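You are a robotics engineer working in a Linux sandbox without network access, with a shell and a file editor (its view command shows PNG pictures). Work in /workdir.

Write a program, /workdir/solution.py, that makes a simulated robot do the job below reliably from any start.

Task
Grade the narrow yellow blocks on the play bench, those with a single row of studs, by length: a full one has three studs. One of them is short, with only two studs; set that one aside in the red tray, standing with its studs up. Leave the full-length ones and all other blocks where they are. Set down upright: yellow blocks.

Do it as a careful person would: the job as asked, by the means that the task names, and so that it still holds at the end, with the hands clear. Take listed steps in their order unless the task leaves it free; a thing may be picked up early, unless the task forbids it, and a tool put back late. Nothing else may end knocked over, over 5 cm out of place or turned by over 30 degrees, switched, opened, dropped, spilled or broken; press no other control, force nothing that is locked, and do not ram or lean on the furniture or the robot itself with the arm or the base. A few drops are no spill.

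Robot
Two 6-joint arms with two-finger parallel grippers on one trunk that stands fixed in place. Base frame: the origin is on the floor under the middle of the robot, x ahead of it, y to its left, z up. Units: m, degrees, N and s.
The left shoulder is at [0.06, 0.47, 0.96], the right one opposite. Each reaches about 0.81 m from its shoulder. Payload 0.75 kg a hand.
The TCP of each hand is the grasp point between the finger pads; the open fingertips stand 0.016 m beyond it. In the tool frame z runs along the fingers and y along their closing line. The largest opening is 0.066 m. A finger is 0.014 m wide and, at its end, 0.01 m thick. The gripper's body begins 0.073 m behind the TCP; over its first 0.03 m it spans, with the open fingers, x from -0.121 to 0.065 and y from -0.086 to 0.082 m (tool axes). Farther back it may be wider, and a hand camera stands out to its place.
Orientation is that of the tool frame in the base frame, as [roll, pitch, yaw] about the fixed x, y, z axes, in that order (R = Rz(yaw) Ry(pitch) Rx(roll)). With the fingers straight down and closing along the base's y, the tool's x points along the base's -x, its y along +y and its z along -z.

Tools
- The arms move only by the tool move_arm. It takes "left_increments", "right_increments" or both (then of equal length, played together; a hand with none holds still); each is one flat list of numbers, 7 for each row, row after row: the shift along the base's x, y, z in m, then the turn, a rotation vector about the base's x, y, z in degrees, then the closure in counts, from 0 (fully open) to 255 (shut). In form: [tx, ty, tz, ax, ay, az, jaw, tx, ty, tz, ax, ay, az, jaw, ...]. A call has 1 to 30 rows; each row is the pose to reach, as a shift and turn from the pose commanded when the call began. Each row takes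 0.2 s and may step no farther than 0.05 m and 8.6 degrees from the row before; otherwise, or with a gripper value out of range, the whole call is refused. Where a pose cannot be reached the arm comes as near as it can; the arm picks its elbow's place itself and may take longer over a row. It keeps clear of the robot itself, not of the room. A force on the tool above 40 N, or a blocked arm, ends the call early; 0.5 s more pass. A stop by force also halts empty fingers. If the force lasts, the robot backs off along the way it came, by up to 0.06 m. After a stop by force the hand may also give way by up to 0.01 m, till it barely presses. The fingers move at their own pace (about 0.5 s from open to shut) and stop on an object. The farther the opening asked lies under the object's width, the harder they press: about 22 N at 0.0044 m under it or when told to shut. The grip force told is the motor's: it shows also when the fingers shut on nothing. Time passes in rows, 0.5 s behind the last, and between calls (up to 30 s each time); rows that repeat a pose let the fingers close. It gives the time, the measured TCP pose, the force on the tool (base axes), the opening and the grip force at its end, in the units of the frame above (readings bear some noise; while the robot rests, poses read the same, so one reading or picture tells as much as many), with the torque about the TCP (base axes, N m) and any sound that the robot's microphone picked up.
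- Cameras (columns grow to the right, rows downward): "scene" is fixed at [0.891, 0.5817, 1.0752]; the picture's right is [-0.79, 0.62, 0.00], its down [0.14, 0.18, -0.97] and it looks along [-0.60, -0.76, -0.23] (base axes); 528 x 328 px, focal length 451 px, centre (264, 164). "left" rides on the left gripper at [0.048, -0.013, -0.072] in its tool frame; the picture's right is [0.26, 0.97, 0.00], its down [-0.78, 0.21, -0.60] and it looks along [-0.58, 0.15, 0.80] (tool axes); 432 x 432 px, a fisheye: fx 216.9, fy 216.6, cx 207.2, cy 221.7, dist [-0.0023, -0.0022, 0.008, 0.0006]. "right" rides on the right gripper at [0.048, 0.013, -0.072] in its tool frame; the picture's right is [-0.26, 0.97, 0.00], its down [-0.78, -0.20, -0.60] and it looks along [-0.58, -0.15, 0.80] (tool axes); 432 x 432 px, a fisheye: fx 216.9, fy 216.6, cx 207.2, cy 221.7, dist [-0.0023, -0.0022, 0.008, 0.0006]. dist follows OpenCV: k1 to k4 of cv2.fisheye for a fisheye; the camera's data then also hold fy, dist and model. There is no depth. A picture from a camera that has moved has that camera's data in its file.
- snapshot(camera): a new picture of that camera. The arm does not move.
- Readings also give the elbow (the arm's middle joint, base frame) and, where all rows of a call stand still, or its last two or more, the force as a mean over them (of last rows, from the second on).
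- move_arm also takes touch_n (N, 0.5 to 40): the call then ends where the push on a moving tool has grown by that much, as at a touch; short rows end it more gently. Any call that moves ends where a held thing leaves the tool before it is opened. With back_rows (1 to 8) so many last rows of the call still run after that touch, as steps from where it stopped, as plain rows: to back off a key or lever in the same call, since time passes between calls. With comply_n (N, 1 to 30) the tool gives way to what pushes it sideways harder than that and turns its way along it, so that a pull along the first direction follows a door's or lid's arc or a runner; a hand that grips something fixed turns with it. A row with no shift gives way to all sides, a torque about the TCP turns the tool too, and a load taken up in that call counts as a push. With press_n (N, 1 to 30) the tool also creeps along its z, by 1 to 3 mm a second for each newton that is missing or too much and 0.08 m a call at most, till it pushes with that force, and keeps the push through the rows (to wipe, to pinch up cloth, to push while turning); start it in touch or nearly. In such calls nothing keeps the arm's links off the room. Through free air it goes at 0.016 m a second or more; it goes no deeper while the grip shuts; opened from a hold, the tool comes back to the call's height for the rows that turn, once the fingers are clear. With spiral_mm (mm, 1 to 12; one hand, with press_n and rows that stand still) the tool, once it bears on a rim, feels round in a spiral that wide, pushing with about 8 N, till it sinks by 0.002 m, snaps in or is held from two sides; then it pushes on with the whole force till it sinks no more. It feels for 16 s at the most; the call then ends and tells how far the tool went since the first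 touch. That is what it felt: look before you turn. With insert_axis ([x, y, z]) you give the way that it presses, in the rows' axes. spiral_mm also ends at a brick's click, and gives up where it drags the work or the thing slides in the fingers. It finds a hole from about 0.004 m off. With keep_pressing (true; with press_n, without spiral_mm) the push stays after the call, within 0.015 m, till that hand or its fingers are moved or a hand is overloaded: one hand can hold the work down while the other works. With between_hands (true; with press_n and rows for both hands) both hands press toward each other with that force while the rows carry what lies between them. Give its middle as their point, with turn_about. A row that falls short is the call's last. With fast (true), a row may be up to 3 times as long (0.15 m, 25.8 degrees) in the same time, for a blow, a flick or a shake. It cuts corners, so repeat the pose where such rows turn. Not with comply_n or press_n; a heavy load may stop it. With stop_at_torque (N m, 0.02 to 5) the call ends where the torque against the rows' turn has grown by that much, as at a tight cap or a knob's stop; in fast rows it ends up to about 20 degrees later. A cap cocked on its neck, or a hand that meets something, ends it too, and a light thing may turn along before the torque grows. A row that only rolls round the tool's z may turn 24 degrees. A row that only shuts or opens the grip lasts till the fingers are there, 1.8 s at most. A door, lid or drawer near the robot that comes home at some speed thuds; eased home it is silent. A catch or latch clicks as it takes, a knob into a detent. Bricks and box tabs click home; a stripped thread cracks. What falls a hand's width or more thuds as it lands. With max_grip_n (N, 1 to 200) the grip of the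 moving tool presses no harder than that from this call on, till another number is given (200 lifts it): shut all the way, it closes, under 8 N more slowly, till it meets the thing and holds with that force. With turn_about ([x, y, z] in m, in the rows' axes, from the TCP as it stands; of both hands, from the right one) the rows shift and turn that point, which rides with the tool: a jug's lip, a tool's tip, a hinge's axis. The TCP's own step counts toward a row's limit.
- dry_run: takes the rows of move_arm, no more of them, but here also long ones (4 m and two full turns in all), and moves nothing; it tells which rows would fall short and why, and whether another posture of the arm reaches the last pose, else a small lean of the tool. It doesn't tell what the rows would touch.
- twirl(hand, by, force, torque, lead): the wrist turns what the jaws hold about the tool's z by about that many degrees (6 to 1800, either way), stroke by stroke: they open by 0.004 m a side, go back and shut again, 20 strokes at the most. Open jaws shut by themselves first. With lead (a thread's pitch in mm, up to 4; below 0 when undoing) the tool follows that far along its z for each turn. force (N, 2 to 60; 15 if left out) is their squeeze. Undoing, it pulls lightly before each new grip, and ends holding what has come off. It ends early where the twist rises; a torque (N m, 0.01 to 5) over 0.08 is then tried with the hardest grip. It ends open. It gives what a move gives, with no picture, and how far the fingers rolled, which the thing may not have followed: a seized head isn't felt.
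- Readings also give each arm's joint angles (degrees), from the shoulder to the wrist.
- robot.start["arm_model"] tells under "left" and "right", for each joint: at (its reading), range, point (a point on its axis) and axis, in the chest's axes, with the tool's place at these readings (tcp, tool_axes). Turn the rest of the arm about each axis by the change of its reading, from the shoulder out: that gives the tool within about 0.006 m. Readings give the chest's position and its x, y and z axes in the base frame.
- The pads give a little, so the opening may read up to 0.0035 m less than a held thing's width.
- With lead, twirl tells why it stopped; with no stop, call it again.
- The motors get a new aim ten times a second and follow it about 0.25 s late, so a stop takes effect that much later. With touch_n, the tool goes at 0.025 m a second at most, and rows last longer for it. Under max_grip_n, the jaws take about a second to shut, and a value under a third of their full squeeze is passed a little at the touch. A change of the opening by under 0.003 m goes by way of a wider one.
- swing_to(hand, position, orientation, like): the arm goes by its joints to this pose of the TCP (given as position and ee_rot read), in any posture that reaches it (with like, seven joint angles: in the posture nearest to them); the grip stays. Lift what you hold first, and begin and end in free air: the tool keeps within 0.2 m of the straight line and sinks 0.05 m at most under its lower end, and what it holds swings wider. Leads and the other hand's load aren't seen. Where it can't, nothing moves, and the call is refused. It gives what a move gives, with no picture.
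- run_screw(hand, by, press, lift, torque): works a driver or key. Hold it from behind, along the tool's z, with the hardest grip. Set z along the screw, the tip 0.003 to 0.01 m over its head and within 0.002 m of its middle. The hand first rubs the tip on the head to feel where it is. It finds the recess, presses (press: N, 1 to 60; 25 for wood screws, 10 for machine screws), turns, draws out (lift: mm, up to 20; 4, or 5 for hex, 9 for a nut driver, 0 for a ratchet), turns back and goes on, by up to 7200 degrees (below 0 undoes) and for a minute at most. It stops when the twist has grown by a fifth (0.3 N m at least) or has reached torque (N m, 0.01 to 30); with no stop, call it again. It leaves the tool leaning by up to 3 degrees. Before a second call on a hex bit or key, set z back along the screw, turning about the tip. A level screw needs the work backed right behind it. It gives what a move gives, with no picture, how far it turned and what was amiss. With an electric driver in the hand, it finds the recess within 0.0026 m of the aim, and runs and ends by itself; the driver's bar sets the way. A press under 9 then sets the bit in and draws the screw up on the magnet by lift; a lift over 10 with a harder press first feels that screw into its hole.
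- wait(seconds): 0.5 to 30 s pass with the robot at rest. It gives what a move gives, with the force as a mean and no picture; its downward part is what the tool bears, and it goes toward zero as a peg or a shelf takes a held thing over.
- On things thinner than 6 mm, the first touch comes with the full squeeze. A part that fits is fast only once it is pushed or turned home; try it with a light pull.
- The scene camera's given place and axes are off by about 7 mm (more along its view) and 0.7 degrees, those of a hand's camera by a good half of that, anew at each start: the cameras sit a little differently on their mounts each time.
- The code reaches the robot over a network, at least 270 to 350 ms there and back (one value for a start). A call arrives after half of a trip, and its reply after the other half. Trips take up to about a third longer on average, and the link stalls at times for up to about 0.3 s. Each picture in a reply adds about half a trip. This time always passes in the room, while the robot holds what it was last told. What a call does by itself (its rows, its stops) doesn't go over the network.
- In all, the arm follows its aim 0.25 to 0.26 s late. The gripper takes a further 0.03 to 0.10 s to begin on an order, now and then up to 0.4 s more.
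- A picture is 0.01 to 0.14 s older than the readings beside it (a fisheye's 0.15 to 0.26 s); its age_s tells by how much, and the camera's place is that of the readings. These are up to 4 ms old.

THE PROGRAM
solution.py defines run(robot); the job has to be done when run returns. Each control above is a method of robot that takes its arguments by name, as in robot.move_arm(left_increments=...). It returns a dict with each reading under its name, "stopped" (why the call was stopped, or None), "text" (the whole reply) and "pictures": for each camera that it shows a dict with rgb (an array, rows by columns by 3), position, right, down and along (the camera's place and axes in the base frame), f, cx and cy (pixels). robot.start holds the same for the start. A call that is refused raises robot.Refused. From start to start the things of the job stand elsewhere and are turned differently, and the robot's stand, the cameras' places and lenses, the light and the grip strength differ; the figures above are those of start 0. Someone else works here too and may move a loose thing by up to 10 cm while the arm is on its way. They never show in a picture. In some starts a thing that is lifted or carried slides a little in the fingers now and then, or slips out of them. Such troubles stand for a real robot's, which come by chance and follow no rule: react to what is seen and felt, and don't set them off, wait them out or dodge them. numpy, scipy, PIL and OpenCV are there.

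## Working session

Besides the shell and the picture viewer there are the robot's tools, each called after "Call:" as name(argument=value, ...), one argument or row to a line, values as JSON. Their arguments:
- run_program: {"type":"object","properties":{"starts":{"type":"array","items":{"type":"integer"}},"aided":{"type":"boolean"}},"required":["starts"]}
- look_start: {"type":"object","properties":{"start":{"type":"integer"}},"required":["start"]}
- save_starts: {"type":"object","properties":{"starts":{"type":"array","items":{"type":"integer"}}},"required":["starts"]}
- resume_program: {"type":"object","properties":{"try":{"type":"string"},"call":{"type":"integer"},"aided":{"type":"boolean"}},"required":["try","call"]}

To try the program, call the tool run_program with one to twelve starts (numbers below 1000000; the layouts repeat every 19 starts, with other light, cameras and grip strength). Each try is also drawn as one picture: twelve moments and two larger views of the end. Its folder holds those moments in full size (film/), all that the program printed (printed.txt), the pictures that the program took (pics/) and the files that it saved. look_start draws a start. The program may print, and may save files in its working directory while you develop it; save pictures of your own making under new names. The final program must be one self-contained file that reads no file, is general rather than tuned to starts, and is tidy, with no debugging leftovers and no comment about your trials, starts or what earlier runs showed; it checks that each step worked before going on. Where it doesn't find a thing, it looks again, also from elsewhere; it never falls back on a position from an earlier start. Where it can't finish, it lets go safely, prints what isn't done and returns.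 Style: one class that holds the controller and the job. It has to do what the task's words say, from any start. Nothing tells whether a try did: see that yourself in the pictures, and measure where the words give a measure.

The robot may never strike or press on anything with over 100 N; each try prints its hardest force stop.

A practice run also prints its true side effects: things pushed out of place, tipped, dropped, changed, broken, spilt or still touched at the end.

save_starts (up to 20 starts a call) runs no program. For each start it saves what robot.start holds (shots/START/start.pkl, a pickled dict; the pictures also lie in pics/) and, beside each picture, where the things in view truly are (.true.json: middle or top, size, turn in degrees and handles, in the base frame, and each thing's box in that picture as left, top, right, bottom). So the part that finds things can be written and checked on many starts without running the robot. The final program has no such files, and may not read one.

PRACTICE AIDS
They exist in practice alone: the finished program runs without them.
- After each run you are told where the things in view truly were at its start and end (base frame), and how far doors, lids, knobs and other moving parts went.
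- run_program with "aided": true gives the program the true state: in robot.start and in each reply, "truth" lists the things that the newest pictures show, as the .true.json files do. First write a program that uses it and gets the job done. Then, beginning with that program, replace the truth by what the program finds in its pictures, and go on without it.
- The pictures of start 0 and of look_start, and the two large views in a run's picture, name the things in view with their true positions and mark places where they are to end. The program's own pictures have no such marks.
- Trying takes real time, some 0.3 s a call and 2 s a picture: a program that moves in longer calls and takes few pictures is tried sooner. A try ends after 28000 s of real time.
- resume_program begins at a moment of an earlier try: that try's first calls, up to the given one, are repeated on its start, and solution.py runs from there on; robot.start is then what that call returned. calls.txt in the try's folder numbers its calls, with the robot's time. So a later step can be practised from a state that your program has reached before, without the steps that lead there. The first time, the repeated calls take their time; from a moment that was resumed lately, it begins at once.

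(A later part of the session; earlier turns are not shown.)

```bash
cd /workdir; sed -n 800,1215p dev/main.py
```

```text
                    for rest in (RESTS if self.fallen else ["upright"])]
            fit = cheapest(filter(None, fits))
            if (fit and fit.filled > 0.94 and fit.backed > 0.7 and fit.size > 38
                    and self.free[self.footprint(fit, 0)].mean() > 0.7 and no_third_stud(view, ground, fit)):
                return fit
        return None

    def spot_block(self, view, ground):
        fit = self.lone_block(view, ground)
        if not fit or self.untouched and fit.rest != self.block.rest:
            fit = cheapest(filter(None, [fit, self.unmoved_block(view)])) or self.moved_block(view, ground)
        if fit:
            self.block, self.untouched = fit, True
            self.note_footing(view, fit, TRAY_FLOOR * self.in_tray())
        return fit

    def footprint(self, block, margin):
        """The cells of the bench under a block."""
        half = np.ptp(BLOCK_BOX @ RESTS[block.rest].T, axis=0)[:2] / 2
        return np.all(np.abs((self.cells - block.place[:2]) @ turn("z", block.yaw)[:2, :2]) < half + margin, -1)

    def against(self, view, mask, height):
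        """The cells near the camera whose point at this height over the bench appears on a mask."""
        points = np.dstack([self.cells, np.full(self.free.shape, self.bench_z + height)])
        return (length(points - view.position) < 0.4) & sample(view, mask, points)

    def covered(self, view, things):
        """The cells that the things on a mask may stand on."""
        return self.against(view, things, 0.004) & self.against(view, things, 0.03)

    def map_bench(self, view, bare, things):
        """Note which cells are free, but for the short block, and which have other things on them."""
        free = self.against(view, bare, 0.004) | self.against(view, bare, 0.03)
        if not self.grasp:
            free |= self.footprint(self.block, 0.004)
        taken = self.covered(view, trim(things, 2)) & ~free
        self.clutter = self.clutter & ~free | taken
        self.free = self.free & ~taken | free
        self.spacing = np.minimum(signed_distance(self.clutter) * CELL, 1.0)

    def in_tray(self):
        return bool(self.tray) and beyond_rim(self.tray, *self.block.place[:2]) < -TRAY_WALL

    def look_at(self, place, aside):
        """Look down on a place with the holding or else the nearer hand, turned aside by some degrees."""
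        hand = self.hand if self.grasp else min(
            HANDS, key=lambda hand: length(place - SHOULDER[hand]) - 0.06 * (hand == self.hand))
        outward = (place - SHOULDER[hand]) * [1, 1, 0]
        pos = place - unit(outward) * max(length(outward) - 0.59, 0)
        pos[2] = self.bench_z + VIEW_HEIGHT
        rot = turn("z", atan(outward[1], outward[0]) + aside) @ FINGERS_DOWN
        if self.use(hand) and self.travel(hand, pos, rot) and not self.holds():
            self.set_jaws(hand, OPENING)
        return self.look()

    def search(self, thing):
        """Look for 'block' or 'tray': where it was, where it seems to be, then all over the bench."""
        last = getattr(self, thing)
        planned = [(130 + 10 * i, np.array([*xy, BENCH_Z])) for i, xy in enumerate(SURVEY)]
        if last:
            planned += [(0, last.place)] + [(110, last.place + [*shift, 0]) for shift in NEARBY]
        for aside in (0, 50):
            visited = []
            while len(visited) < len(planned) + 6:
                places = [(doubt, place) for doubt, place in planned + self.hints[thing]
                          if all(length((place - other)[:2]) > 0.04 for other in visited)]
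                if not places:
                    break
                visited.append(min(places, key=lambda item: item[0])[1])
                if thing in self.look_at(visited[-1], aside):
                    self.hints[thing] = []
                    return True
        self.trouble = f"the {thing} was not found"
        return False

    # ------------------------------------------------------------ planning

    def clearance(self, shape, pos, rot, tips):
        """For each pose of a shape, its least distance from the things about.

        So many of its first points as tips says may come near the bench.
        """
        poses, rot = pos.reshape(-1, 3), np.broadcast_to(rot, pos.shape + (3,)).reshape(-1, 3, 3)
        gaps = np.empty(len(poses))
        for first in range(0, len(poses), 150):
            part = slice(first, first + 150)
            x, y, z = np.swapaxes(rot[part], 0, 1) @ shape.T + poses[part].T[..., None]
            cell = tuple(np.clip((along - low) / CELL + 0.5, 0, count - 1).astype(int)
                         for along, low, count in zip((x, y), WORK_AREA[0], self.spacing.shape))
            height = z - self.bench_z
            wall = np.abs(beyond_rim(self.tray, x, y) + TRAY_WALL / 2) - TRAY_WALL / 2
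            gaps[part] = np.min([gap.min(-1, initial=1.0) for gap in (
                past_corner(self.spacing[cell], height - CLUTTER_HEIGHT), past_corner(wall, height - TRAY_HEIGHT),
                past_corner(x - PLATFORM_X, z - PLATFORM_Z), height[:, tips:])], axis=0)
        return gaps.reshape(pos.shape[:-1])

    def block_clearance(self, pos, rot):
        return self.clearance(BLOCK_BOX, pos, rot, len(BLOCK_BOX))

    def hand_clearance(self, pos, rot, width):
        return self.clearance(hand_shape(min(width + 0.01, OPENING)), pos, rot, TIP_POINTS)

    @staticmethod
    def crowding(gap):
        return 2 * (0.024 / np.clip(gap, 0.004, 0.024) - 1) ** 2 + 16000 * np.maximum(0.004 - gap, 0)

    def handling_cost(self, hand, pos, rot, grasps):
        """For each block pose and each grasp, how awkward it is to have the hand there."""
        costs = np.full((len(pos), len(grasps.pos)), np.inf)
        level = np.abs(rot[:, 2] @ grasps.rot[:, :, 1].T) < 0.2
        from_above = rot[:, 2] @ grasps.rot[:, :, 2].T < -0.3
        for width in np.unique(grasps.width):
            i, j = np.nonzero(level & from_above & (grasps.width == width))
            if len(i) == 0:
                continue
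            tcp = pos[i] + (rot[i] @ grasps.pos[j, :, None])[..., 0]
            tool, slant = self.reachable(hand, tcp, rot[i] @ grasps.rot[j])
            joints = self.joints(hand, tcp, tool)
            strain = np.maximum(np.maximum(JOINT_RANGE[0] - joints, joints - JOINT_RANGE[1]).max(-1), 0)
            cost = (slant / 4) ** 2 + (strain / 2) ** 3 + (acos(-tool[:, 2, 2]) / 40) ** 2
            fair = (slant < 20) & (strain < 8)
            gap = self.hand_clearance(tcp[fair], tool[fair], width)
            costs[i[fair], j[fair]] = cost[fair] + self.crowding(gap)
        return costs

    def stands(self):
        """Poses in which the block may be put down: in the tray, or where the bench is known to be."""
        offsets = grid(np.linspace(-0.03, 0.03, 7), np.linspace(-0.02, 0.02, 5)).reshape(-1, 2)
        goals = self.tray.place + offsets @ self.tray.rot[:, :2].T + TRAY_FLOOR * UP
        hull = cv2.convexHull(np.float32(self.on_bench) * 1000)
        spots = np.vstack([self.cells[::8, ::8].reshape(-1, 2), self.block.place[:2]])
        inside = np.array([cv2.pointPolygonTest(hull, tuple(xy * 1000), True) for xy in spots]) / 1000
        spots = np.column_stack([spots, np.full(len(spots), self.bench_z)])
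        usable = (inside > 0.01) & (beyond_rim(self.tray, *spots.T[:2]) > 0.025)
        groups = [("upright", goals, (length(offsets) / 0.03) ** 2, True)]
        for rest in ["upright"] if self.block.rest == "upright" else RESTS:
            groups.append((rest, spots[usable], np.maximum(2 - inside[usable] / 0.02, 0) ** 2, False))

        poses = []
        for rest, places, costs, final in groups:
            for yaw in headings(rest):
                pos, rot = resting_pose("short", rest, places, yaw)
                gap = self.block_clearance(pos, rot)
                for twin in (rot, rot @ turn("z", 180)):
                    poses += [(p, twin, cost, final, rest) for p, cost in zip(pos, costs + self.crowding(gap))
                              if cost < WORST_COST]
        return records(poses, "pos", "rot", "cost", "final", "rest")

    def plan(self):
        """The stands, each with the least cost of finishing the job by way of it."""
        stands = self.stands()
        handling = np.array([self.handling_cost(hand, stands.pos, stands.rot, FIRM) for hand in HANDS])
        stands.total = np.where(stands.final, stands.cost, np.inf)
        for _ in range(5):
            onward = (handling + stands.total[:, None]).min(1) + FIRM.cost
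            regrasp = REGRASP_COST + (handling + onward[:, None]).min((0, 2))
            stands.total = stands.cost + np.where(stands.final, 0, regrasp)
        return stands

    def change(self, last, hand, pos, rot):
        """A small cost for turning the hand far, or a larger one for giving up the last target."""
        if last is None:
            return angle_between(rot, self.pose(hand)[1]) / 300
        return last.firmness * (3 * (hand != last.hand) + np.minimum(angle_between(rot, last.rot) / 15, 2)
                                + np.minimum(length(pos - last.pos) / 0.02, 1))

    def repetition(self, pos, rot):
        """A cost for tool poses like those that have led nowhere."""
        return sum(15 * ((length(pos - miss.pos) < 0.015) & (rot[..., 1] @ miss.rot[:, 1] > 0.9))
                   for miss in self.misses)

    def choose_grasp(self, last):
        """Hand and tool pose with which to take the block from where it is; None if there is none."""
        stands, block = self.plan(), self.block
        pos, rot = placed(GRASPS.pos, block.pos, block.rot), block.rot @ GRASPS.rot
        targets = []
        for hand in HANDS:
            costs = (self.handling_cost(hand, block.pos[None], block.rot[None], GRASPS)[0]
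                     + self.change(last, hand, pos, rot) + self.repetition(pos, rot) + GRASPS.cost)
            likely = np.argsort(costs)[:24]
            onward = self.handling_cost(hand, stands.pos, stands.rot, select(GRASPS, likely))
            targets += zip(costs[likely] + (onward + stands.total[:, None]).min(0), [hand] * len(likely), likely)
        cost, hand, g = min(targets)
        if cost > WORST_COST:
            return None
        return SimpleNamespace(hand=hand, pos=pos[g], rot=self.reachable(hand, pos[g], rot[g])[0],
                               grasp=select(GRASPS, g), needs="block", cost=cost)

    def choose_stand(self, last):
        """Where the tool is to be when it lets go of the block; None if it can do so nowhere."""
        stands, hand = self.plan(), self.hand
        pos, rot = stands.pos + stands.rot @ self.grasp.pos, stands.rot @ self.grasp.rot
        costs = (self.handling_cost(hand, stands.pos, stands.rot, select(self.grasp, None))[:, 0]
                 + self.change(last, hand, pos, rot) + self.repetition(pos, rot) + stands.total)
        s = np.argmin(costs)
        if costs[s] > WORST_COST:
            return None
        return SimpleNamespace(hand=hand, pos=pos[s], rot=self.reachable(hand, pos[s], rot[s])[0],
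                               rest=stands.rest[s], needs="tray" if stands.final[s] else None, cost=costs[s])

    def choose_way_out(self, target):
        """A short shift over the bench that takes the block to where it can be gripped firmly, or None."""
        block, grasp = self.block, select(target.grasp, None)
        shifts = np.vstack([turn("z", np.arange(0, 360, 15))[..., 0] * far for far in (0.02, 0.03, 0.045, 0.06)])
        way = shifts[:, None] * np.linspace(0, 1, 9)[:, None] + WAY_OUT_LIFT * UP
        gaps = np.minimum(self.block_clearance(block.pos + way, block.rot),
                          self.hand_clearance(target.pos + way, target.rot, target.grasp.width))
        pos, rot = block.pos + shifts, np.tile(block.rot, (len(shifts), 1, 1))
        costs = (np.min([self.handling_cost(hand, pos, rot, FIRM) for hand in HANDS], axis=(0, 2))
                 + self.handling_cost(self.hand, pos, rot, grasp)[:, 0] + length(shifts) / 0.03)
        safe = (gaps.min(1) > min(gaps[0, 0] - 0.001, 0.008)) & (shifts[:, 0] > min(
            np.min(self.on_bench, axis=0)[0] + 0.04 - block.place[0], -0.001))
        costs = np.where(safe, costs - 100 * gaps[:, 1:4].mean(1), np.inf)
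        return shifts[costs.argmin()] if costs.min() < 12 else None

    # ------------------------------------------------------------ handling

    def room_to_open(self, pos, rot, width):
        """An opening that shares the room between the block and whatever stands next to it."""
        return min(width + 0.01 + max(self.hand_clearance(pos, rot, width) - 0.003, 0), OPENING)

    def check_hold(self):
        """Note if the block has left the fingers; it is then expected below them."""
        self.block.place = np.append(self.pose(self.hand)[0][:2], self.bench_z)
        if self.readings[self.hand + "_gripper_width"] < 0.015:
            self.grasp, self.fallen, self.trouble = None, True, "the block slipped out of the fingers"

    def holds(self):
        return self.grasp is not None

    def close_in(self, choose, standoff, height):
        """Bring the hand to height over a target, which is chosen anew, and more firmly, after every look.

        A new target is first looked at from standoff back along the fingers.
        """
        target, close, carrying = None, False, self.holds()
        for _ in range(10):
            last, target = target, choose(target)
            if target is None:
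                self.trouble = "no safe way to take the block on was found"
                return None
            target.firmness = min(3 * last.firmness, 27) if last else 2
            steady = (last is not None and last.hand == target.hand and length(last.pos - target.pos) < 0.03
                      and angle_between(last.rot, target.rot) < 16)
            pos, rot = self.pose(target.hand)
            if steady and close and length((pos - target.pos)[:2]) < 0.008 and angle_between(rot, target.rot) < 8:
                return target
            close = steady and self.move(target.hand, target.pos + height * UP, target.rot)
            if not steady and self.use(target.hand):
                self.travel(target.hand, target.pos - standoff * target.rot[:, 2], target.rot)
            if self.holds() == carrying and not self.keep_up(target):
                self.misses.append(target)
                if not self.search(target.needs):
                    return None
                target = None
            if self.holds() != carrying:
                return None
        self.trouble = "the hand could not be brought into place"
        return None

    def keep_up(self, target):
        """Look, and shift a target along with the thing it belongs to; False if that is gone or has been moved."""
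        before = target.needs and getattr(self, target.needs)
        seen = self.look()
        if not before:
            return True
        drift = getattr(self, target.needs).place - before.place
        if target.needs not in seen or length(drift[:2]) > 0.03:
            return False
        target.pos = target.pos + drift
        return True

    def sink(self, pos, rot, stride):
        """Go down to a pose in strides; False, with the load taken off again, if something bears the hand.

        A held block is not steered on the way, since sideways corrections would feel like touches.
        """
        hand, shortfall, carrying = self.hand, 0.0, self.holds()
        for _ in range(50):
            here, facing = self.pose(hand)
            if here[2] < pos[2] + 0.002 or self.holds() != carrying:
                return True
            goal = np.append((here if carrying else pos)[:2], max(here[2] - stride, pos[2]))
            self.follow(hand, *self.line(hand, goal, facing if carrying else rot), GENTLE)
            shortfall = max(shortfall + self.pose(hand)[0][2] - goal[2] - 0.001, 0)
            if shortfall > 0.002 + stride:
                self.send(hand, np.array([[0, 0, shortfall, 0, 0, 0]]))
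                break
        return False

    def reach_round(self, target):
        """Lower the open fingers round the block, trying a little to either side if they are held off."""
        for aside in (0.0, 0.003, -0.003):
            goal = target.pos + aside * target.rot[:, 1]
            if aside:
                self.move(target.hand, self.pose(target.hand)[0] + 0.015 * UP, target.rot)
            if self.sink(goal, target.rot, 0.008) or self.pose(target.hand)[0][2] < goal[2] + 0.005:
                return True
        return False

    def grip(self, target):
        """Close the fingers on the block; True if they then hold something of the right width."""
        hand, opening = target.hand, self.room_to_open(target.pos, target.rot, target.grasp.width)
        self.set_jaws(hand, opening)
        self.trouble, self.untouched = "the fingers did not close on the block", False
        if self.reach_round(target) and -0.0045 < self.set_jaws(hand, 0.0) - target.grasp.width < 0.003:
            self.grasp, self.taken_from = target.grasp, target
        else:
            self.set_jaws(hand, opening)
            self.misses.append(target)
        return self.holds()

    def touch_down(self, pos, rot):
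        """Sink toward a pose, and a little past it, till something bears the held block."""
        return self.holds() and not self.sink(pos - 0.034 * UP, rot, 0.004) and self.holds()

    def draw_out(self, shift):
        """Shift the gripped block just clear of the bench, and leave it there."""
        pos, rot = self.pose(self.hand)
        for step in (WAY_OUT_LIFT * UP, WAY_OUT_LIFT * UP + shift):
            if self.holds():
                self.move(self.hand, pos + step, rot)
        if self.touch_down(pos + shift, rot):
            self.let_go()

    def lower(self, target):
        """Lower the block till something bears it; False unless that is near the expected height."""
        self.trouble = "the block did not come to rest where it should"
        above = target.pos + 0.026 * UP
        self.move(self.hand, above, target.rot)
        miss = self.pose(self.hand)[0] - above
        return length(miss[:2]) < 0.008 and miss[2] < 0.006 and self.touch_down(target.pos, target.rot)

    def let_go(self):
        width, self.grasp, self.fallen = self.grasp.width, None, False
        self.set_jaws(self.hand, self.room_to_open(*self.pose(self.hand), width))
        self.rise(self.hand)

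    def put_down(self):
        """Carry the block to its next stand and leave it there."""
        for _ in range(3):
            target = self.holds() and self.close_in(self.choose_stand, 0.14, 0.08)
            if not target:
                return
            if self.lower(target):
                self.block.rest = target.rest
                self.let_go()
                return
            self.rise(self.hand)

    def move_on(self, target):
        """Take the block to its next stand; by a weak hold only as far as it takes to get a firm one."""
        shift = self.choose_way_out(target) if target.grasp.cost > 3 else None
        if not self.grip(target):
            return
        if shift is None:
            self.rise(self.hand)
            self.put_down()
        else:
            self.draw_out(shift)
        self.put_back()

    def put_back(self):
        """Leave a block that cannot be taken on where it was picked up."""
        if self.holds():
            self.travel(self.hand, self.taken_from.pos, self.taken_from.rot)
            self.touch_down(self.taken_from.pos, self.taken_from.rot)
        if self.holds():
            self.let_go()

    # ------------------------------------------------------------ the whole

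    def glance_round(self):
        """Take from the first pictures where the tray is and where the short block may be."""
        pictures = self.robot.start["pictures"]
        view = make_view(pictures["scene"], np.array(pictures["scene"]["position"]), np.zeros(3))
        self.spot_tray(view, 0.7)
        for fit in self.yellow_fits(view, 0.7):
            self.add_hint(fit)
        for hand in HANDS:
            self.study(hand, pictures[hand])

    def finished(self):
        return self.untouched and not self.fallen and self.block.rest == "upright" and self.in_tray()

    def work(self):
        """Move the block on till it is seen upright in the tray; False if that cannot be done."""
        self.glance_round()
        if not (self.tray or self.search("tray")):
            return False
        for _ in range(MOST_ROUNDS):
            if not self.search("block"):
                return False
            target = not self.finished() and self.close_in(self.choose_grasp, 0.1, 0.055)
            if self.finished():
                return True
            if target:
                self.move_on(target)
        return False

    def run(self):
        try:
            done = self.work()
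        except (TimeoutError, self.robot.Refused) as error:
            done, self.trouble = False, str(error)
        self.put_back()
        for hand in HANDS:
            self.park(hand)
        if done:
            print("Done: the short yellow block stands upright in the red tray.")
        else:
            print(f"Not done: the short yellow block does not stand in the red tray; {self.trouble}.")


def run(robot):
    BlockGrader(robot).run()
```

```bash
cd /workdir; cat dev/hook.py; cat dev/stage_hook.py; cat dev/sum.sh; cat dev/r1.py; cat dev/ed.py; ls runs
```

```text
# ======== development hook
import pickle, time, traceback, copy
_LOG=[]; _OUT=[]
def _p(*a): _OUT.append(' '.join(str(x) for x in a))
def _mm(v): return '['+' '.join('%.0f'%(1000*x) for x in v)+']'
def _dg(v): return '['+' '.join('%.1f'%x for x in v)+']'
class _Rec:
    def __init__(s,r): s.r=r; s.start=r.start; s.Refused=r.Refused; s.truth=r.start.get('truth'); s.n=0
    def move_arm(s,**k):
        o=s.r.move_arm(**k); s.n+=1
        h=[x for x in k if x.endswith('_increments')][0][:-11]
        _p('   #%d mv %s rows %d t=%.1f'%(s.n,h[0],len(k[h+'_increments'])//7,o['clock']),_mm(o[h+'_position']),'cmd',_mm(k[h+'_increments'][-7:-4]),'F',_dg(o[h+'_wrist_force']),'w %.4f'%o[h+'_gripper_width'],('STOPPED '+o['stopped']) if o['stopped'] else '',
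           ' '.join(l for l in o['text'].split('\n') if not l.startswith(('left_','right_','clock','chest','left joints','right joints')))[:300])
        return o
    def snapshot(s,**k):
        o=s.r.snapshot(**k); s.n+=1; s.truth=o.get('truth'); return o
def _state(j): return copy.deepcopy({k:v for k,v in vars(j).items() if k not in ('robot','readings','cells','work','glance_round')})|{'readings':{k:v for k,v in j.readings.items() if k not in('pictures','truth')}}
def _wrap(name,show):
    f=getattr(BlockGrader,name)
    def g(j,*a,**k):
        if name=='study': _LOG.append((j.robot.n,a[0],a[1],_state(j),j.robot.truth))
        t=time.process_time(); o=f(j,*a,**k); s=show(j,a,o)
        if s is not None: _p(name,s,'(%.1fs)'%(time.process_time()-t) if time.process_time()-t>1.5 else '')
        return o
    setattr(BlockGrader,name,g)
def _tr(j,name):
    for t in j.robot.truth or []:
        if t['name']==name: return t
def _fit(j,f,name):
    if f is None: return 'none'
    s='%s %s yaw %.0f c%.0f o%.2f f%.2f b%.2f s%.0f lean%s'%(f.rest,_mm(f.place),f.yaw%180,f.cost,f.overlap,f.filled,f.backed,f.size,_dg(f.lean[:2]))
    t=_tr(j,name)
    if t: s+=' ERR'+_mm(f.place[:2]-(t.get('centre') or t['top'])[:2])+' %.0f tilt %s'%((f.yaw-t['yaw']+90)%180-90,t.get('tilt'))
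    return s
def _tg(j,a,t):
    if t is None: return 'none'
    return ' '.join('%s=%s'%(k,v if k!='cost' else round(v,1)) for k,v in vars(t).items() if k not in('pos','rot','grasp'))+(_mm(t.grasp.pos) if hasattr(t,'grasp') else '')+' '+_mm(t.pos)+' tilt %.0f roll %.0f yaw %.0f gap %.0f'%(np.degrees(np.arcsin(-t.rot[2,0])),np.degrees(np.arcsin(t.rot[2,1])),atan(-t.rot[0,1],t.rot[1,1]),1000*j.hand_clearance(t.pos,t.rot,PITCH))
_wrap('spot_tray',lambda j,a,o:o and _fit(j,o,'tray red'))
_wrap('spot_block',lambda j,a,o:_fit(j,o,'two-stud block'))
for _n in ('unmoved_block','moved_block'): _wrap(_n,lambda j,a,o:'used' if o else None)
_wrap('add_hint',lambda j,a,o:_fit(j,a[0],'two-stud block'))
_wrap('study',lambda j,a,o:'#%d %s lean %s bench %.3f mount %s %.0f'%(j.robot.n,a[0],_dg(j.lean[a[0]][:2]),j.bench_z,_mm(j.mount[a[0]].shift),j.mount[a[0]].cost))
def _hold(j,a,o):
    p,r=j.held_pose(); t=sorted([t for t in j.robot.truth or [] if t['name']=='two-stud block'],key=lambda t:length(np.array(t['centre'])-p))
    return _mm(j.grasp.pos)+' tilt %.0f'%acos(r[2,2])+(' ERR %s true tilt %s'%(_mm(p+.029*r[:,2]-t[0]['centre']),t[0]['tilt']) if t else '')
_wrap('watch_hold',_hold)
_wrap('choose_grasp',_tg); _wrap('choose_stand',_tg)
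for _n in ('grip','lower','search','reach_round','choose_way_out'): _wrap(_n,lambda j,a,o:'== %s'%o)
for _n in ('move','travel'): _wrap(_n,lambda j,a,o:None if o else 'FAILED to '+_mm(a[1]))
def run(robot):
    j=BlockGrader(_Rec(robot))
    try:
        if '_before' in globals(): _before(j)
        j.run()
    except Exception: _p(traceback.format_exc()); print(traceback.format_exc()[-600:])
    open('trace.txt','w').write('\n'.join(_OUT)+'\n'); pickle.dump(_LOG,open('log.pkl','wb'))
    print('calls',j.robot.n,'looks',j.looks,'clock',j.readings['clock'],'picks',[l[8:13].strip() for l in _OUT if l.startswith('grip')],'lowers',[l[9:14].strip() for l in _OUT if l.startswith('lower')],'stops',sum('STOPPED' in l for l in _OUT))

def _true(robot,name,near=None):
    c=[t for t in robot.truth if t['name']==name]
    if near is not None: c.sort(key=lambda t:length(np.array((t.get('centre') or t['top'])[:2])-near[:2]))
    return c[0] if c else None
def _xy(t): return np.array([*(t.get('centre') or t['top'])[:2],BENCH_Z])
def _box(t,half):
    g=np.array([(x,y,0) for x in np.linspace(-1,1,21) for y in (-1,1)]+[(x,y,0) for y in np.linspace(-1,1,21) for x in (-1,1)])*[*half,0]
    return _xy(t)+g@turn('z',t['yaw']).T
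def _restart(j):
    for h in HANDS: j.park(h); j.set_jaws(h,OPENING)
    pics={c:j.robot.snapshot(camera=c)['pictures'][c] for c in ('left','right','scene')}
    j.robot.start={**j.readings,'pictures':pics}; lead=j.lead
    j.__init__(j.robot); j.lead=lead; _p('RESTART')
def _before(j):
    global GRASPS
    r=j.robot; tray=_true(r,'tray red'); blk=_true(r,'two-stud block',np.array([.4,-.1,0])); yel=_true(r,'three-stud block',np.array([.4,-.25,0]))
    rng=np.random.default_rng(int(1e3*abs(_xy(blk)[:2]).sum())+SEED)
    kind=rng.choice(KINDS); rest='upright'
    keep=GRASPS
    if kind in('wall','neighbour'):
        other,half=(tray,TRAY_HALF) if kind=='wall' else (yel,np.array([.0495,.0165]))
        R=turn('z',other['yaw']); want=np.array([.42,-.12,0])-_xy(other)
        ax,sg=max([(a,s) for a in (0,1) for s in (1,-1) if kind=='wall' or a==1],key=lambda q:q[1]*R[:,q[0]]@want)
        g=rng.choice(GAPS); dy=rng.uniform(-8,8)
        place=_xy(other)+sg*R[:,ax]*(half[ax]+.0165+g+.033*abs(np.sin(np.radians(dy))))+R[:,1-ax]*rng.uniform(-.5,.5)*(half[1-ax]-.03)
        yaw=other['yaw']+(90 if ax==0 else 0)+dy
        GRASPS=select(GRASPS,GRASPS.width>.06); GRASPS.cost=GRASPS.cost*0
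    j.glance_round(); j.tray or j.search('tray')
    for _ in range(4):
        j.search('block'); t=j.close_in(j.choose_grasp,.1,.055)
        if t and j.grip(t): j.rise(j.hand); break
    if not j.holds(): print('STAGING FAILED'); GRASPS=keep; return
    if kind in('wall','neighbour'):
        def choose(last):
            c=[]
            for y in (yaw,yaw+180):
                p,ro=resting_pose('short',rest,np.append(place[:2],j.bench_z),y); pos,rot=p+ro@j.grasp.pos,ro@j.grasp.rot
                tool,sl=j.reachable(j.hand,pos,rot); q=j.joints(j.hand,pos,tool)
                c.append((np.maximum(JOINT_RANGE[0]-q,q-JOINT_RANGE[1]).max()+sl,y,pos,tool))
            _,y,pos,tool=min(c)
            return SimpleNamespace(hand=j.hand,pos=pos,rot=tool,needs=None,rest=rest)
        t=j.close_in(choose,.14,.08)
        if t: j.lower(t); j.let_go()
        else: kind='slipped'
    else:
        h=j.hand; pos,rot=j.pose(h)
        where={'dropbench':_xy(blk)+[*rng.uniform(-.03,.03,2),0],'droptray':_xy(tray)+[*rng.uniform(-.05,.05,2),0]}[kind]
        rot=rot@turn('y',rng.uniform(-40,40))@turn('x',rng.uniform(-35,35))
        j.travel(h,where+[0,0,HEIGHT],j.reachable(h,where+[0,0,HEIGHT],rot)[0]); j.grasp=None; j.fallen=True; j.set_jaws(h,OPENING); j.send(h,np.zeros((4,6)))
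        place=where
    GRASPS=keep
    j.look_at(place,0); b=_true(r,'two-stud block',place); s='STAGED %s'%kind
    if b:
        s+=' block %s yaw %s tilt %s'%(b.get('centre'),b['yaw'],b.get('tilt'))
        if kind in('wall','neighbour'):
            o=_true(r,other['name'],_xy(other)) or other
            s+=' true gap %.0f'%(1000*length(_box(b,[.033,.0165])[:,None]-_box(o,half)[None]).min())
    print(s); _p(s)
    if kind in('wall','neighbour') and RESTART: _restart(j)
    else: j.glance_round=lambda:None; j.looks=0; j.untouched=False
#!/bin/bash
# compact trace
grep -v '^study\|add_hint\|spot_tray' runs/$1/trace.txt | awk '/^choose_/{c=$0; next} /^spot_block/{b=$0; next} /STOPPED|thud/{print; next} /^   #/{m=$0; next} /^grip/{print b; print c; print m; print; next} /^lower/{print c; print m; print; next} /^search/{print b; print; next} /used|reach_round/{next} {print}' | cut -c1-170
# replay the study of logged pictures with the present code
import sys,pickle,numpy as np
sys.path.insert(0,'/workdir/dev')
src=open('/workdir/dev/main.py').read()+open('/workdir/dev/hook.py').read(); G={}; exec(src,G); globals().update(G)
def load(entry):
    n,h,p,st,tr=entry
    j=BlockGrader(SimpleNamespace(start=st["readings"],truth=tr,n=n)); vars(j).update(copy.deepcopy(st)); j.spacing=np.minimum(signed_distance(j.clutter)*CELL,1.0); return j
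if __name__=='__main__' or True:
  if len(sys.argv)>2:
    L=pickle.load(open(f'/workdir/runs/{sys.argv[1]}/log.pkl','rb')); lo,hi=map(int,sys.argv[2].split('-'))
    for e in L:
        if lo<=e[0]<=hi:
            j=load(e); j.study(e[1],e[2])
    print('\n'.join(l for l in G['_OUT'] if not l.startswith(('spot_tray','add_hint'))))
class Ed:
    def __init__(s,f='/workdir/dev/main.py'): s.f=f; s.s=open(f).read()
    def between(s,a,b,new):
        assert s.s.count(a)==1,(a,s.s.count(a))
        i=s.s.index(a); j=s.s.index(b,i); s.s=s.s[:i]+new+s.s[j:]
    def rep(s,a,b):
        assert s.s.count(a)==1,(a,s.s.count(a)); s.s=s.s.replace(a,b)
    def save(s): open(s.f,'w').write(s.s)
002_start8
003_start0
003_start11
003_start18
003_start7
004_start9
005_start0
005_start11
005_start3
005_start9
006_start0
006_start1
006_start2
006_start3
006_start4
006_start5
008_start0
008_start1
008_start10
008_start12
008_start13
008_start2
008_start3
008_start4
008_start5
008_start6
008_start7
008_start8
009_start10
009_start11
009_start14
009_start15
009_start16
009_start17
009_start18
009_start21
009_start40
009_start9
010_start10
010_start11
010_start15
010_start16
010_start17
010_start18
010_start3
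010_start6
011_start11
011_start17
011_start18
011_start3
011_start9
012_start10
012_start15
012_start18
012_start2
012_start9
013_start10
013_start15
013_start18
013_start9
014_start0
014_start10
014_start13
014_start16
014_start2
014_start5
015_start12
015_start13
015_start15
015_start3
015_start5
015_start8
016_start3
017_start1
017_start14
017_start4
017_start6
017_start8
017_start9
018_start1007
018_start1008
018_start1009
018_start1010
018_start1011
018_start1012
018_start1013
018_start1014
018_start1015
018_start1016
019_start1017
019_start1018
019_start1019
019_start1020
019_start1021
019_start1022
019_start1023
019_start1024
019_start1025
019_start1026
019_start1037
019_start1056
020_start1023
020_start1026
020_start1042
020_start1045
020_start1061
020_start1064
020_start1075
020_start1080
021_start1103
021_start1104
021_start1105
021_start1106
021_start1107
021_start1108
021_start1109
021_start1110
021_start1111
021_start1112
021_start1114
021_start1115
022_start1
022_start14
022_start4
022_start6
022_start8
022_start9
023_start0
023_start10
023_start12
023_start15
023_start2
023_start3
023_start5
023_start7
```

```bash
cd /workdir; cat dev/n3.py; echo ------; cat dev/n4.py; echo -----; tail -30 dev/n3.out; cat dev/r2.py; cat dev/main.py dev/hook.py > solution.py; python -c "import ast;ast.parse(open('solution.py').read())"
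```

```text
import sys; a=sys.argv[1:]; sys.argv=sys.argv[:1]
exec(open('/workdir/dev/r1.py').read())
import glob
orig=G['no_third_stud']; rec=[]; cur={}
def nts(view,bare,fit):
    pos,rot=fit.shown; own=grow(silhouette(view,'short',pos,rot),2); out=[]
    for end in (rot[:,0],-rot[:,0]):
        if end[2]>-0.5:
            row=[]
            for d in (0.012,0.016,0.02,0.033):
                ext=silhouette(view,'short',pos+d*end,rot)&~own
                row.append(((ext&bare).sum()/own.sum(),share(bare,ext),share(view.mask['yellow'],ext)))
            out.append(row)
    t=min([t for t in cur['truth'] or [] if 'block' in t['name']],key=lambda t:length(np.array(t['centre'][:2])-fit.place[:2]),default=None)
    name=t['name'] if t and length(np.array(t['centre'][:2])-fit.place[:2])<.06 else '?'
    o=orig(view,bare,fit)
    rec.append((cur['id'],sys._getframe(1).f_code.co_name,name,o,fit.overlap,fit.backed,fit.cost,fit.size,np.array(out))); return o
G['no_third_stud']=nts
runs=sorted(glob.glob('/workdir/runs/021*/log.pkl')+glob.glob('/workdir/runs/020*/log.pkl')+glob.glob('/workdir/runs/023*/log.pkl'))
for run in runs[int(a[0])::2]:
    for e in pickle.load(open(run,'rb')):
        if e[3]['grasp'] is not None: continue
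        cur.update(id=run.split('/')[-2].replace('start','')+'#%d'%e[0],truth=e[4]); j=load(e); j.study(e[1],e[2]); G['_LOG'].clear()
pickle.dump(rec,open('/workdir/dev/nts%s.pkl'%a[0],'wb'))
------
import pickle,numpy as np,glob
rec=sum((pickle.load(open(f,'rb')) for f in glob.glob('/workdir/dev/nts?.pkl')),[])
T=lambda r:r[2]=='two-stud block'
for fn in ('lone_block','moved_block'):
  R=[r for r in rec if r[1]==fn and r[7]>38]
  for di,A,S in ((3,.05,0),(1,.02,.3),(1,.02,.25),(1,.02,.4),(0,.02,.3)):
    for O,C,B in ((.84,100,.7),(.9,60,.7),(.92,50,.7)) if fn=='lone_block' else ((0,999,.5),(0,999,.7)):
        ok=lambda r: bool(np.all((r[8][:,di,0]>A)&(r[8][:,di,1]>S))) and r[4]>O and r[6]<C and r[5]>B
        print(fn,(12,16,20,33)[di],A,S,O,C,B,'true',sum(ok(r) for r in R if T(r)),'of',sum(map(T,R)),'false',[r[0] for r in R if not T(r) and ok(r)])
-----
import sys; a=sys.argv[1:]; sys.argv=sys.argv[:1]
exec(open('/workdir/dev/r1.py').read())
L=pickle.load(open(f'/workdir/runs/{a[0]}/log.pkl','rb'))
ims=[]
for n in map(int,a[1].split(',')):
  for e in L:
    if e[0]==n:
        j=load(e); pic=j.calibrated(e[1],e[2]); v=make_view(pic,j.pose(e[1])[0],j.lean[e[1]])
        print(n,'behind',j.behind_tray(v),'untouched',j.untouched)
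        m=np.zeros_like(pic['rgb']); m[v.mask['hidden']]=(60,60,60); m[v.mask['red']]=(200,0,0); m[v.mask['orange']]=(255,128,0); m[v.mask['yellow']]=(255,255,0); m[v.mask['cool']]=(0,0,255)
        if j.block:
            s=silhouette(v,'short',j.block.pos,j.block.rot); m[s&~~(~cv2.erode(s.astype(np.uint8),np.ones((3,3))).astype(bool))]=(0,255,0)
        ims.append(np.hstack([pic['rgb'],m]))
        G['_OUT'].clear(); j.study(e[1],e[2]); print('\n'.join(G['_OUT']))
im=np.vstack(ims); k=2 if len(ims)==1 else 1
cv2.imwrite('/workdir/dev/v.png',cv2.resize(im[...,::-1],None,fx=k,fy=k,interpolation=cv2.INTER_NEAREST))
```

Call:
run_program(
  starts=[1200,1201,1202,1203,1204,1205,1206,1207,1208,1209],
  aided=true,
)

```text
start 1200: the program ran to its end; ended at 166 s after 76 calls; force stops 0; side effects: none; picture: runs/024_start1200/film.png
truly, at the start (base frame, m): two-stud block middle [0.422, -0.089, 0.789], turned -108.0 degrees; tray red top [0.476, 0.199, 0.764], turned 43.0 degrees; sorting tray middle [0.476, 0.199, 0.785], turned 43.0 degrees; three-stud block middle [0.505, -0.29, 0.789], turned -90.0 degrees
truly, at the end (base frame, m): two-stud block middle [0.475, 0.201, 0.793], turned -30.0 degrees; tray red top [0.476, 0.199, 0.764], turned 43.0 degrees; three-stud block middle [0.476, -0.46, 0.776], turned -90.0 degrees; three-stud block middle [0.505, -0.29, 0.789], turned -90.0 degrees; sorting tray middle [0.476, 0.199, 0.785], turned 43.0 degrees
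truly, parts that move: left bench drawer slides from 0 (shut) to 360 (open) mm: 0 at the start, 0 to 0 on the way, 0 at the end; middle bench drawer slides from 0 (shut) to 360 (open) mm: 0 at the start, 0 to 0 on the way, 0 at the end
Done: the short yellow block stands upright in the red tray.
calls 76 looks 11 clock 165.6 picks ['True', 'True'] lowers ['True', 'True'] stops 0

start 1201: the program ran to its end; ended at 107 s after 44 calls; force stops 0; side effects: none; picture: runs/024_start1201/film.png
truly, at the start (base frame, m): two-stud block middle [0.333, -0.105, 0.789], turned -117.0 degrees; tray red top [0.378, 0.142, 0.764], turned -79.0 degrees; sorting tray middle [0.378, 0.142, 0.785], turned -79.0 degrees; three-stud block middle [0.405, -0.34, 0.789], turned -90.0 degrees; square block middle [0.591, -0.074, 0.789], turned -42.0 degrees; eight-stud block middle [0.585, -0.207, 0.789], turned -102.0 degrees
truly, at the end (base frame, m): two-stud block middle [0.38, 0.14, 0.793], turned -149.0 degrees; tray red top [0.379, 0.141, 0.764], turned -79.0 degrees; three-stud block middle [0.376, -0.51, 0.776], turned -90.0 degrees; three-stud block middle [0.405, -0.34, 0.789], turned -90.0 degrees; square block middle [0.577, -0.341, 0.789], turned -53.0 degrees; square block middle [0.582, -0.566, 0.789], turned -42.0 degrees; two-stud block middle [0.593, -0.445, 0.776], turned -92.0 degrees; sorting tray middle [0.379, 0.141, 0.785], turned -79.0 degrees
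Done: the short yellow block stands upright in the red tray.
calls 44 looks 6 clock 106.9 picks ['True'] lowers ['True'] stops 0

start 1202: the program ran to its end; ended at 113 s after 46 calls; force stops 0; side effects: none; picture: runs/024_start1202/film.png
truly, at the start (base frame, m): two-stud block middle [0.47, -0.125, 0.789], turned -75.0 degrees; tray red top [0.427, 0.182, 0.764], turned 49.0 degrees; sorting tray middle [0.427, 0.182, 0.785], turned 49.0 degrees; three-stud block middle [0.455, -0.29, 0.789], turned -90.0 degrees; sorting tray middle [0.655, 0.19, 0.785], turned -91.0 degrees; square block middle [0.641, -0.024, 0.789], turned -42.0 degrees; eight-stud block middle [0.635, -0.157, 0.789], turned -102.0 degrees; square block middle [0.627, -0.291, 0.789], turned -53.0 degrees; three-stud block middle [0.426, -0.46, 0.776], turned -90.0 degrees; square block middle [0.749, -0.032, 0.789], turned -70.0 degrees
truly, at the end (base frame, m): two-stud block middle [0.426, 0.182, 0.793], turned -69.0 degrees; tray red top [0.427, 0.182, 0.764], turned 49.0 degrees; three-stud block middle [0.426, -0.46, 0.776], turned -90.0 degrees; three-stud block middle [0.455, -0.29, 0.789], turned -90.0 degrees; sorting tray middle [0.427, 0.182, 0.785], turned 49.0 degrees
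Done: the short yellow block stands upright in the red tray.
calls 46 looks 8 clock 112.9 picks ['True'] lowers ['True'] stops 0

start 1203: the program ran to its end; ended at 166 s after 75 calls; force stops 0; side effects: none; picture: runs/024_start1203/film.png
truly, at the start (base frame, m): two-stud block middle [0.404, -0.152, 0.789], turned 31.0 degrees; tray red top [0.386, 0.146, 0.764], turned -145.0 degrees; sorting tray middle [0.386, 0.146, 0.785], turned -145.0 degrees; three-stud block middle [0.455, -0.34, 0.789], turned -90.0 degrees
truly, at the end (base frame, m): two-stud block middle [0.386, 0.146, 0.793], turned -11.0 degrees; tray red top [0.386, 0.146, 0.764], turned -145.0 degrees; three-stud block middle [0.426, -0.51, 0.776], turned -90.0 degrees; three-stud block middle [0.455, -0.34, 0.789], turned -90.0 degrees; sorting tray middle [0.386, 0.146, 0.785], turned -145.0 degrees
truly, parts that move: left bench drawer slides from 0 (shut) to 360 (open) mm: 0 at the start, 0 to 0 on the way, 0 at the end; middle bench drawer slides from 0 (shut) to 360 (open) mm: 0 at the start, 0 to 0 on the way, 0 at the end
Done: the short yellow block stands upright in the red tray.
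calls 75 looks 11 clock 165.6 picks ['True', 'True'] lowers ['True', 'True'] stops 0

start 1204: the program ran to its end; ended at 193 s after 87 calls; force stops 0; side effects: none; picture: runs/024_start1204/film.png
truly, at the start (base frame, m): two-stud block middle [0.396, -0.117, 0.789], turned 7.0 degrees; tray red top [0.463, 0.196, 0.764], turned -89.0 degrees; sorting tray middle [0.463, 0.196, 0.785], turned -89.0 degrees; sorting tray middle [0.655, 0.19, 0.785], turned -91.0 degrees; three-stud block middle [0.455, -0.29, 0.789], turned -90.0 degrees; eight-stud block middle [0.635, -0.157, 0.789], turned -102.0 degrees; square block middle [0.641, -0.024, 0.789], turned -42.0 degrees; square block middle [0.627, -0.291, 0.789], turned -53.0 degrees; sorting tray middle [0.835, 0.19, 0.785], turned -89.0 degrees; sorting tray middle [0.835, 0.405, 0.785], turned -92.0 degrees; three-stud block middle [0.426, -0.46, 0.776], turned -90.0 degrees
truly, at the end (base frame, m): two-stud block middle [0.46, 0.195, 0.793], turned 5.0 degrees; tray red top [0.463, 0.196, 0.764], turned -89.0 degrees; three-stud block middle [0.426, -0.46, 0.776], turned -90.0 degrees; three-stud block middle [0.455, -0.29, 0.789], turned -90.0 degrees; sorting tray middle [0.463, 0.196, 0.785], turned -89.0 degrees
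Done: the short yellow block stands upright in the red tray.
calls 87 looks 14 clock 193.0 picks ['True', 'True'] lowers ['True', 'True'] stops 0

start 1205: the program ran to its end; ended at 112 s after 49 calls; force stops 0; side effects: none; picture: runs/024_start1205/film.png
truly, at the start (base frame, m): two-stud block middle [0.48, -0.155, 0.789], turned 47.0 degrees; tray red top [0.404, 0.005, 0.764], turned 81.0 degrees; sorting tray middle [0.404, 0.005, 0.785], turned 81.0 degrees; three-stud block middle [0.455, -0.34, 0.789], turned -90.0 degrees; sorting tray middle [0.655, 0.14, 0.785], turned -91.0 degrees; eight-stud block middle [0.635, -0.207, 0.789], turned -102.0 degrees; square block middle [0.641, -0.074, 0.789], turned -42.0 degrees; left bench drawer middle [0.523, 0.095, 0.632], slid to 0.0 (shut 0.0, open 0.36); square block middle [0.627, -0.341, 0.789], turned -53.0 degrees
truly, at the end (base frame, m): two-stud block middle [0.405, 0.002, 0.793], turned 73.0 degrees; tray red top [0.404, 0.005, 0.764], turned 81.0 degrees; three-stud block middle [0.426, -0.51, 0.776], turned -90.0 degrees; three-stud block middle [0.455, -0.34, 0.789], turned -90.0 degrees
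truly, parts that move: left bench drawer slides from 0 (shut) to 360 (open) mm: 0 at the start, 0 to 0 on the way, 0 at the end
Done: the short yellow block stands upright in the red tray.
calls 49 looks 9 clock 111.7 picks ['True'] lowers ['True'] stops 0

start 1206: the program ran to its end; ended at 96 s after 40 calls; force stops 0; side effects: none; picture: runs/024_start1206/film.png
truly, at the start (base frame, m): two-stud block middle [0.346, -0.14, 0.789], turned 170.0 degrees; tray red top [0.319, 0.072, 0.764], turned -102.0 degrees; three-stud block middle [0.405, -0.29, 0.789], turned -90.0 degrees; sorting tray middle [0.319, 0.072, 0.785], turned -102.0 degrees; eight-stud block middle [0.585, -0.157, 0.789], turned -102.0 degrees; square block middle [0.577, -0.291, 0.789], turned -53.0 degrees; square block middle [0.591, -0.024, 0.789], turned -42.0 degrees; three-stud block middle [0.376, -0.46, 0.776], turned -90.0 degrees; two-stud block middle [0.593, -0.395, 0.776], turned -92.0 degrees; sorting tray middle [0.605, 0.19, 0.785], turned -91.0 degrees; three-stud block middle [0.7, -0.162, 0.789], turned -127.0 degrees; two-stud block middle [0.697, -0.265, 0.789], turned -90.0 degrees; square block middle [0.699, -0.032, 0.789], turned -70.0 degrees; three-stud block middle [0.699, -0.375, 0.776], turned -118.0 degrees; square block middle [0.582, -0.516, 0.789], turned -42.0 degrees
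truly, at the end (base frame, m): two-stud block middle [0.314, 0.06, 0.793], turned -180.0 degrees; tray red top [0.319, 0.072, 0.764], turned -102.0 degrees; three-stud block middle [0.376, -0.46, 0.776], turned -90.0 degrees; three-stud block middle [0.405, -0.29, 0.789], turned -90.0 degrees; square block middle [0.582, -0.516, 0.789], turned -42.0 degrees; two-stud block middle [0.593, -0.395, 0.776], turned -92.0 degrees; square block middle [0.577, -0.291, 0.789], turned -53.0 degrees; eight-stud block middle [0.583, -0.64, 0.789], turned -47.0 degrees
Done: the short yellow block stands upright in the red tray.
calls 40 looks 6 clock 95.6 picks ['True'] lowers ['True'] stops 0

start 1207: the program ran to its end; ended at 116 s after 51 calls; force stops 0; side effects: none; picture: runs/024_start1207/film.png
truly, at the start (base frame, m): two-stud block middle [0.453, -0.063, 0.789], turned 84.0 degrees; tray red top [0.377, 0.106, 0.764], turned 73.0 degrees; sorting tray middle [0.377, 0.106, 0.785], turned 73.0 degrees; three-stud block middle [0.455, -0.29, 0.789], turned -90.0 degrees; eight-stud block middle [0.635, -0.157, 0.789], turned -102.0 degrees; square block middle [0.641, -0.024, 0.789], turned -42.0 degrees; square block middle [0.627, -0.291, 0.789], turned -53.0 degrees; three-stud block middle [0.426, -0.46, 0.776], turned -90.0 degrees; square block middle [0.749, -0.032, 0.789], turned -70.0 degrees
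truly, at the end (base frame, m): two-stud block middle [0.378, 0.111, 0.793], turned 72.0 degrees; tray red top [0.377, 0.106, 0.764], turned 72.0 degrees; three-stud block middle [0.426, -0.46, 0.776], turned -90.0 degrees; three-stud block middle [0.455, -0.29, 0.789], turned -90.0 degrees
Done: the short yellow block stands upright in the red tray.
calls 51 looks 9 clock 115.4 picks ['True'] lowers ['True'] stops 0

start 1208: the program ran to its end; ended at 151 s after 70 calls; force stops 0; side effects: none; picture: runs/024_start1208/film.png
truly, at the start (base frame, m): two-stud block middle [0.524, -0.016, 0.789], turned 11.0 degrees; tray red top [0.435, 0.122, 0.764], turned -92.0 degrees; sorting tray middle [0.435, 0.122, 0.785], turned -92.0 degrees; three-stud block middle [0.505, -0.24, 0.789], turned -90.0 degrees; sorting tray middle [0.705, 0.24, 0.785], turned -91.0 degrees
truly, at the end (base frame, m): two-stud block middle [0.435, 0.097, 0.793], turned 75.0 degrees; tray red top [0.436, 0.124, 0.764], turned -92.0 degrees; three-stud block middle [0.476, -0.41, 0.776], turned -90.0 degrees; three-stud block middle [0.505, -0.24, 0.789], turned -90.0 degrees
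truly, parts that move: left bench drawer slides from 0 (shut) to 360 (open) mm: 0 at the start, 0 to 0 on the way, 0 at the end; middle bench drawer slides from 0 (shut) to 360 (open) mm: 0 at the start, 0 to 0 on the way, 0 at the end
Done: the short yellow block stands upright in the red tray.
calls 70 looks 10 clock 151.3 picks ['True', 'True'] lowers ['True'] stops 0

start 1209: the program ran to its end; ended at 181 s after 84 calls; force stops 0; side effects: none; picture: runs/024_start1209/film.png
truly, at the start (base frame, m): two-stud block middle [0.348, -0.051, 0.789], turned 66.0 degrees; tray red top [0.419, 0.195, 0.764], turned 28.0 degrees; three-stud block middle [0.455, -0.24, 0.789], turned -90.0 degrees; sorting tray middle [0.419, 0.195, 0.785], turned 28.0 degrees; eight-stud block middle [0.635, -0.107, 0.789], turned -102.0 degrees; square block middle [0.641, 0.026, 0.789], turned -42.0 degrees; square block middle [0.627, -0.241, 0.789], turned -53.0 degrees; three-stud block middle [0.426, -0.41, 0.776], turned -90.0 degrees; sorting tray middle [0.655, 0.24, 0.785], turned -91.0 degrees; two-stud block middle [0.643, -0.345, 0.776], turned -92.0 degrees; three-stud block middle [0.75, -0.112, 0.789], turned -127.0 degrees; square block middle [0.749, 0.018, 0.789], turned -70.0 degrees
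truly, at the end (base frame, m): two-stud block middle [0.36, 0.009, 0.789], turned 66.0 degrees; tray red top [0.419, 0.195, 0.764], turned 28.0 degrees; three-stud block middle [0.426, -0.41, 0.776], turned -90.0 degrees; three-stud block middle [0.455, -0.24, 0.789], turned -90.0 degrees; sorting tray middle [0.419, 0.195, 0.785], turned 28.0 degrees; square block middle [0.632, -0.466, 0.789], turned -42.0 degrees
Not done: the short yellow block does not stand in the red tray; no safe way to take the block on was found.
calls 84 looks 19 clock 180.6 picks ['True'] lowers [] stops 0
```

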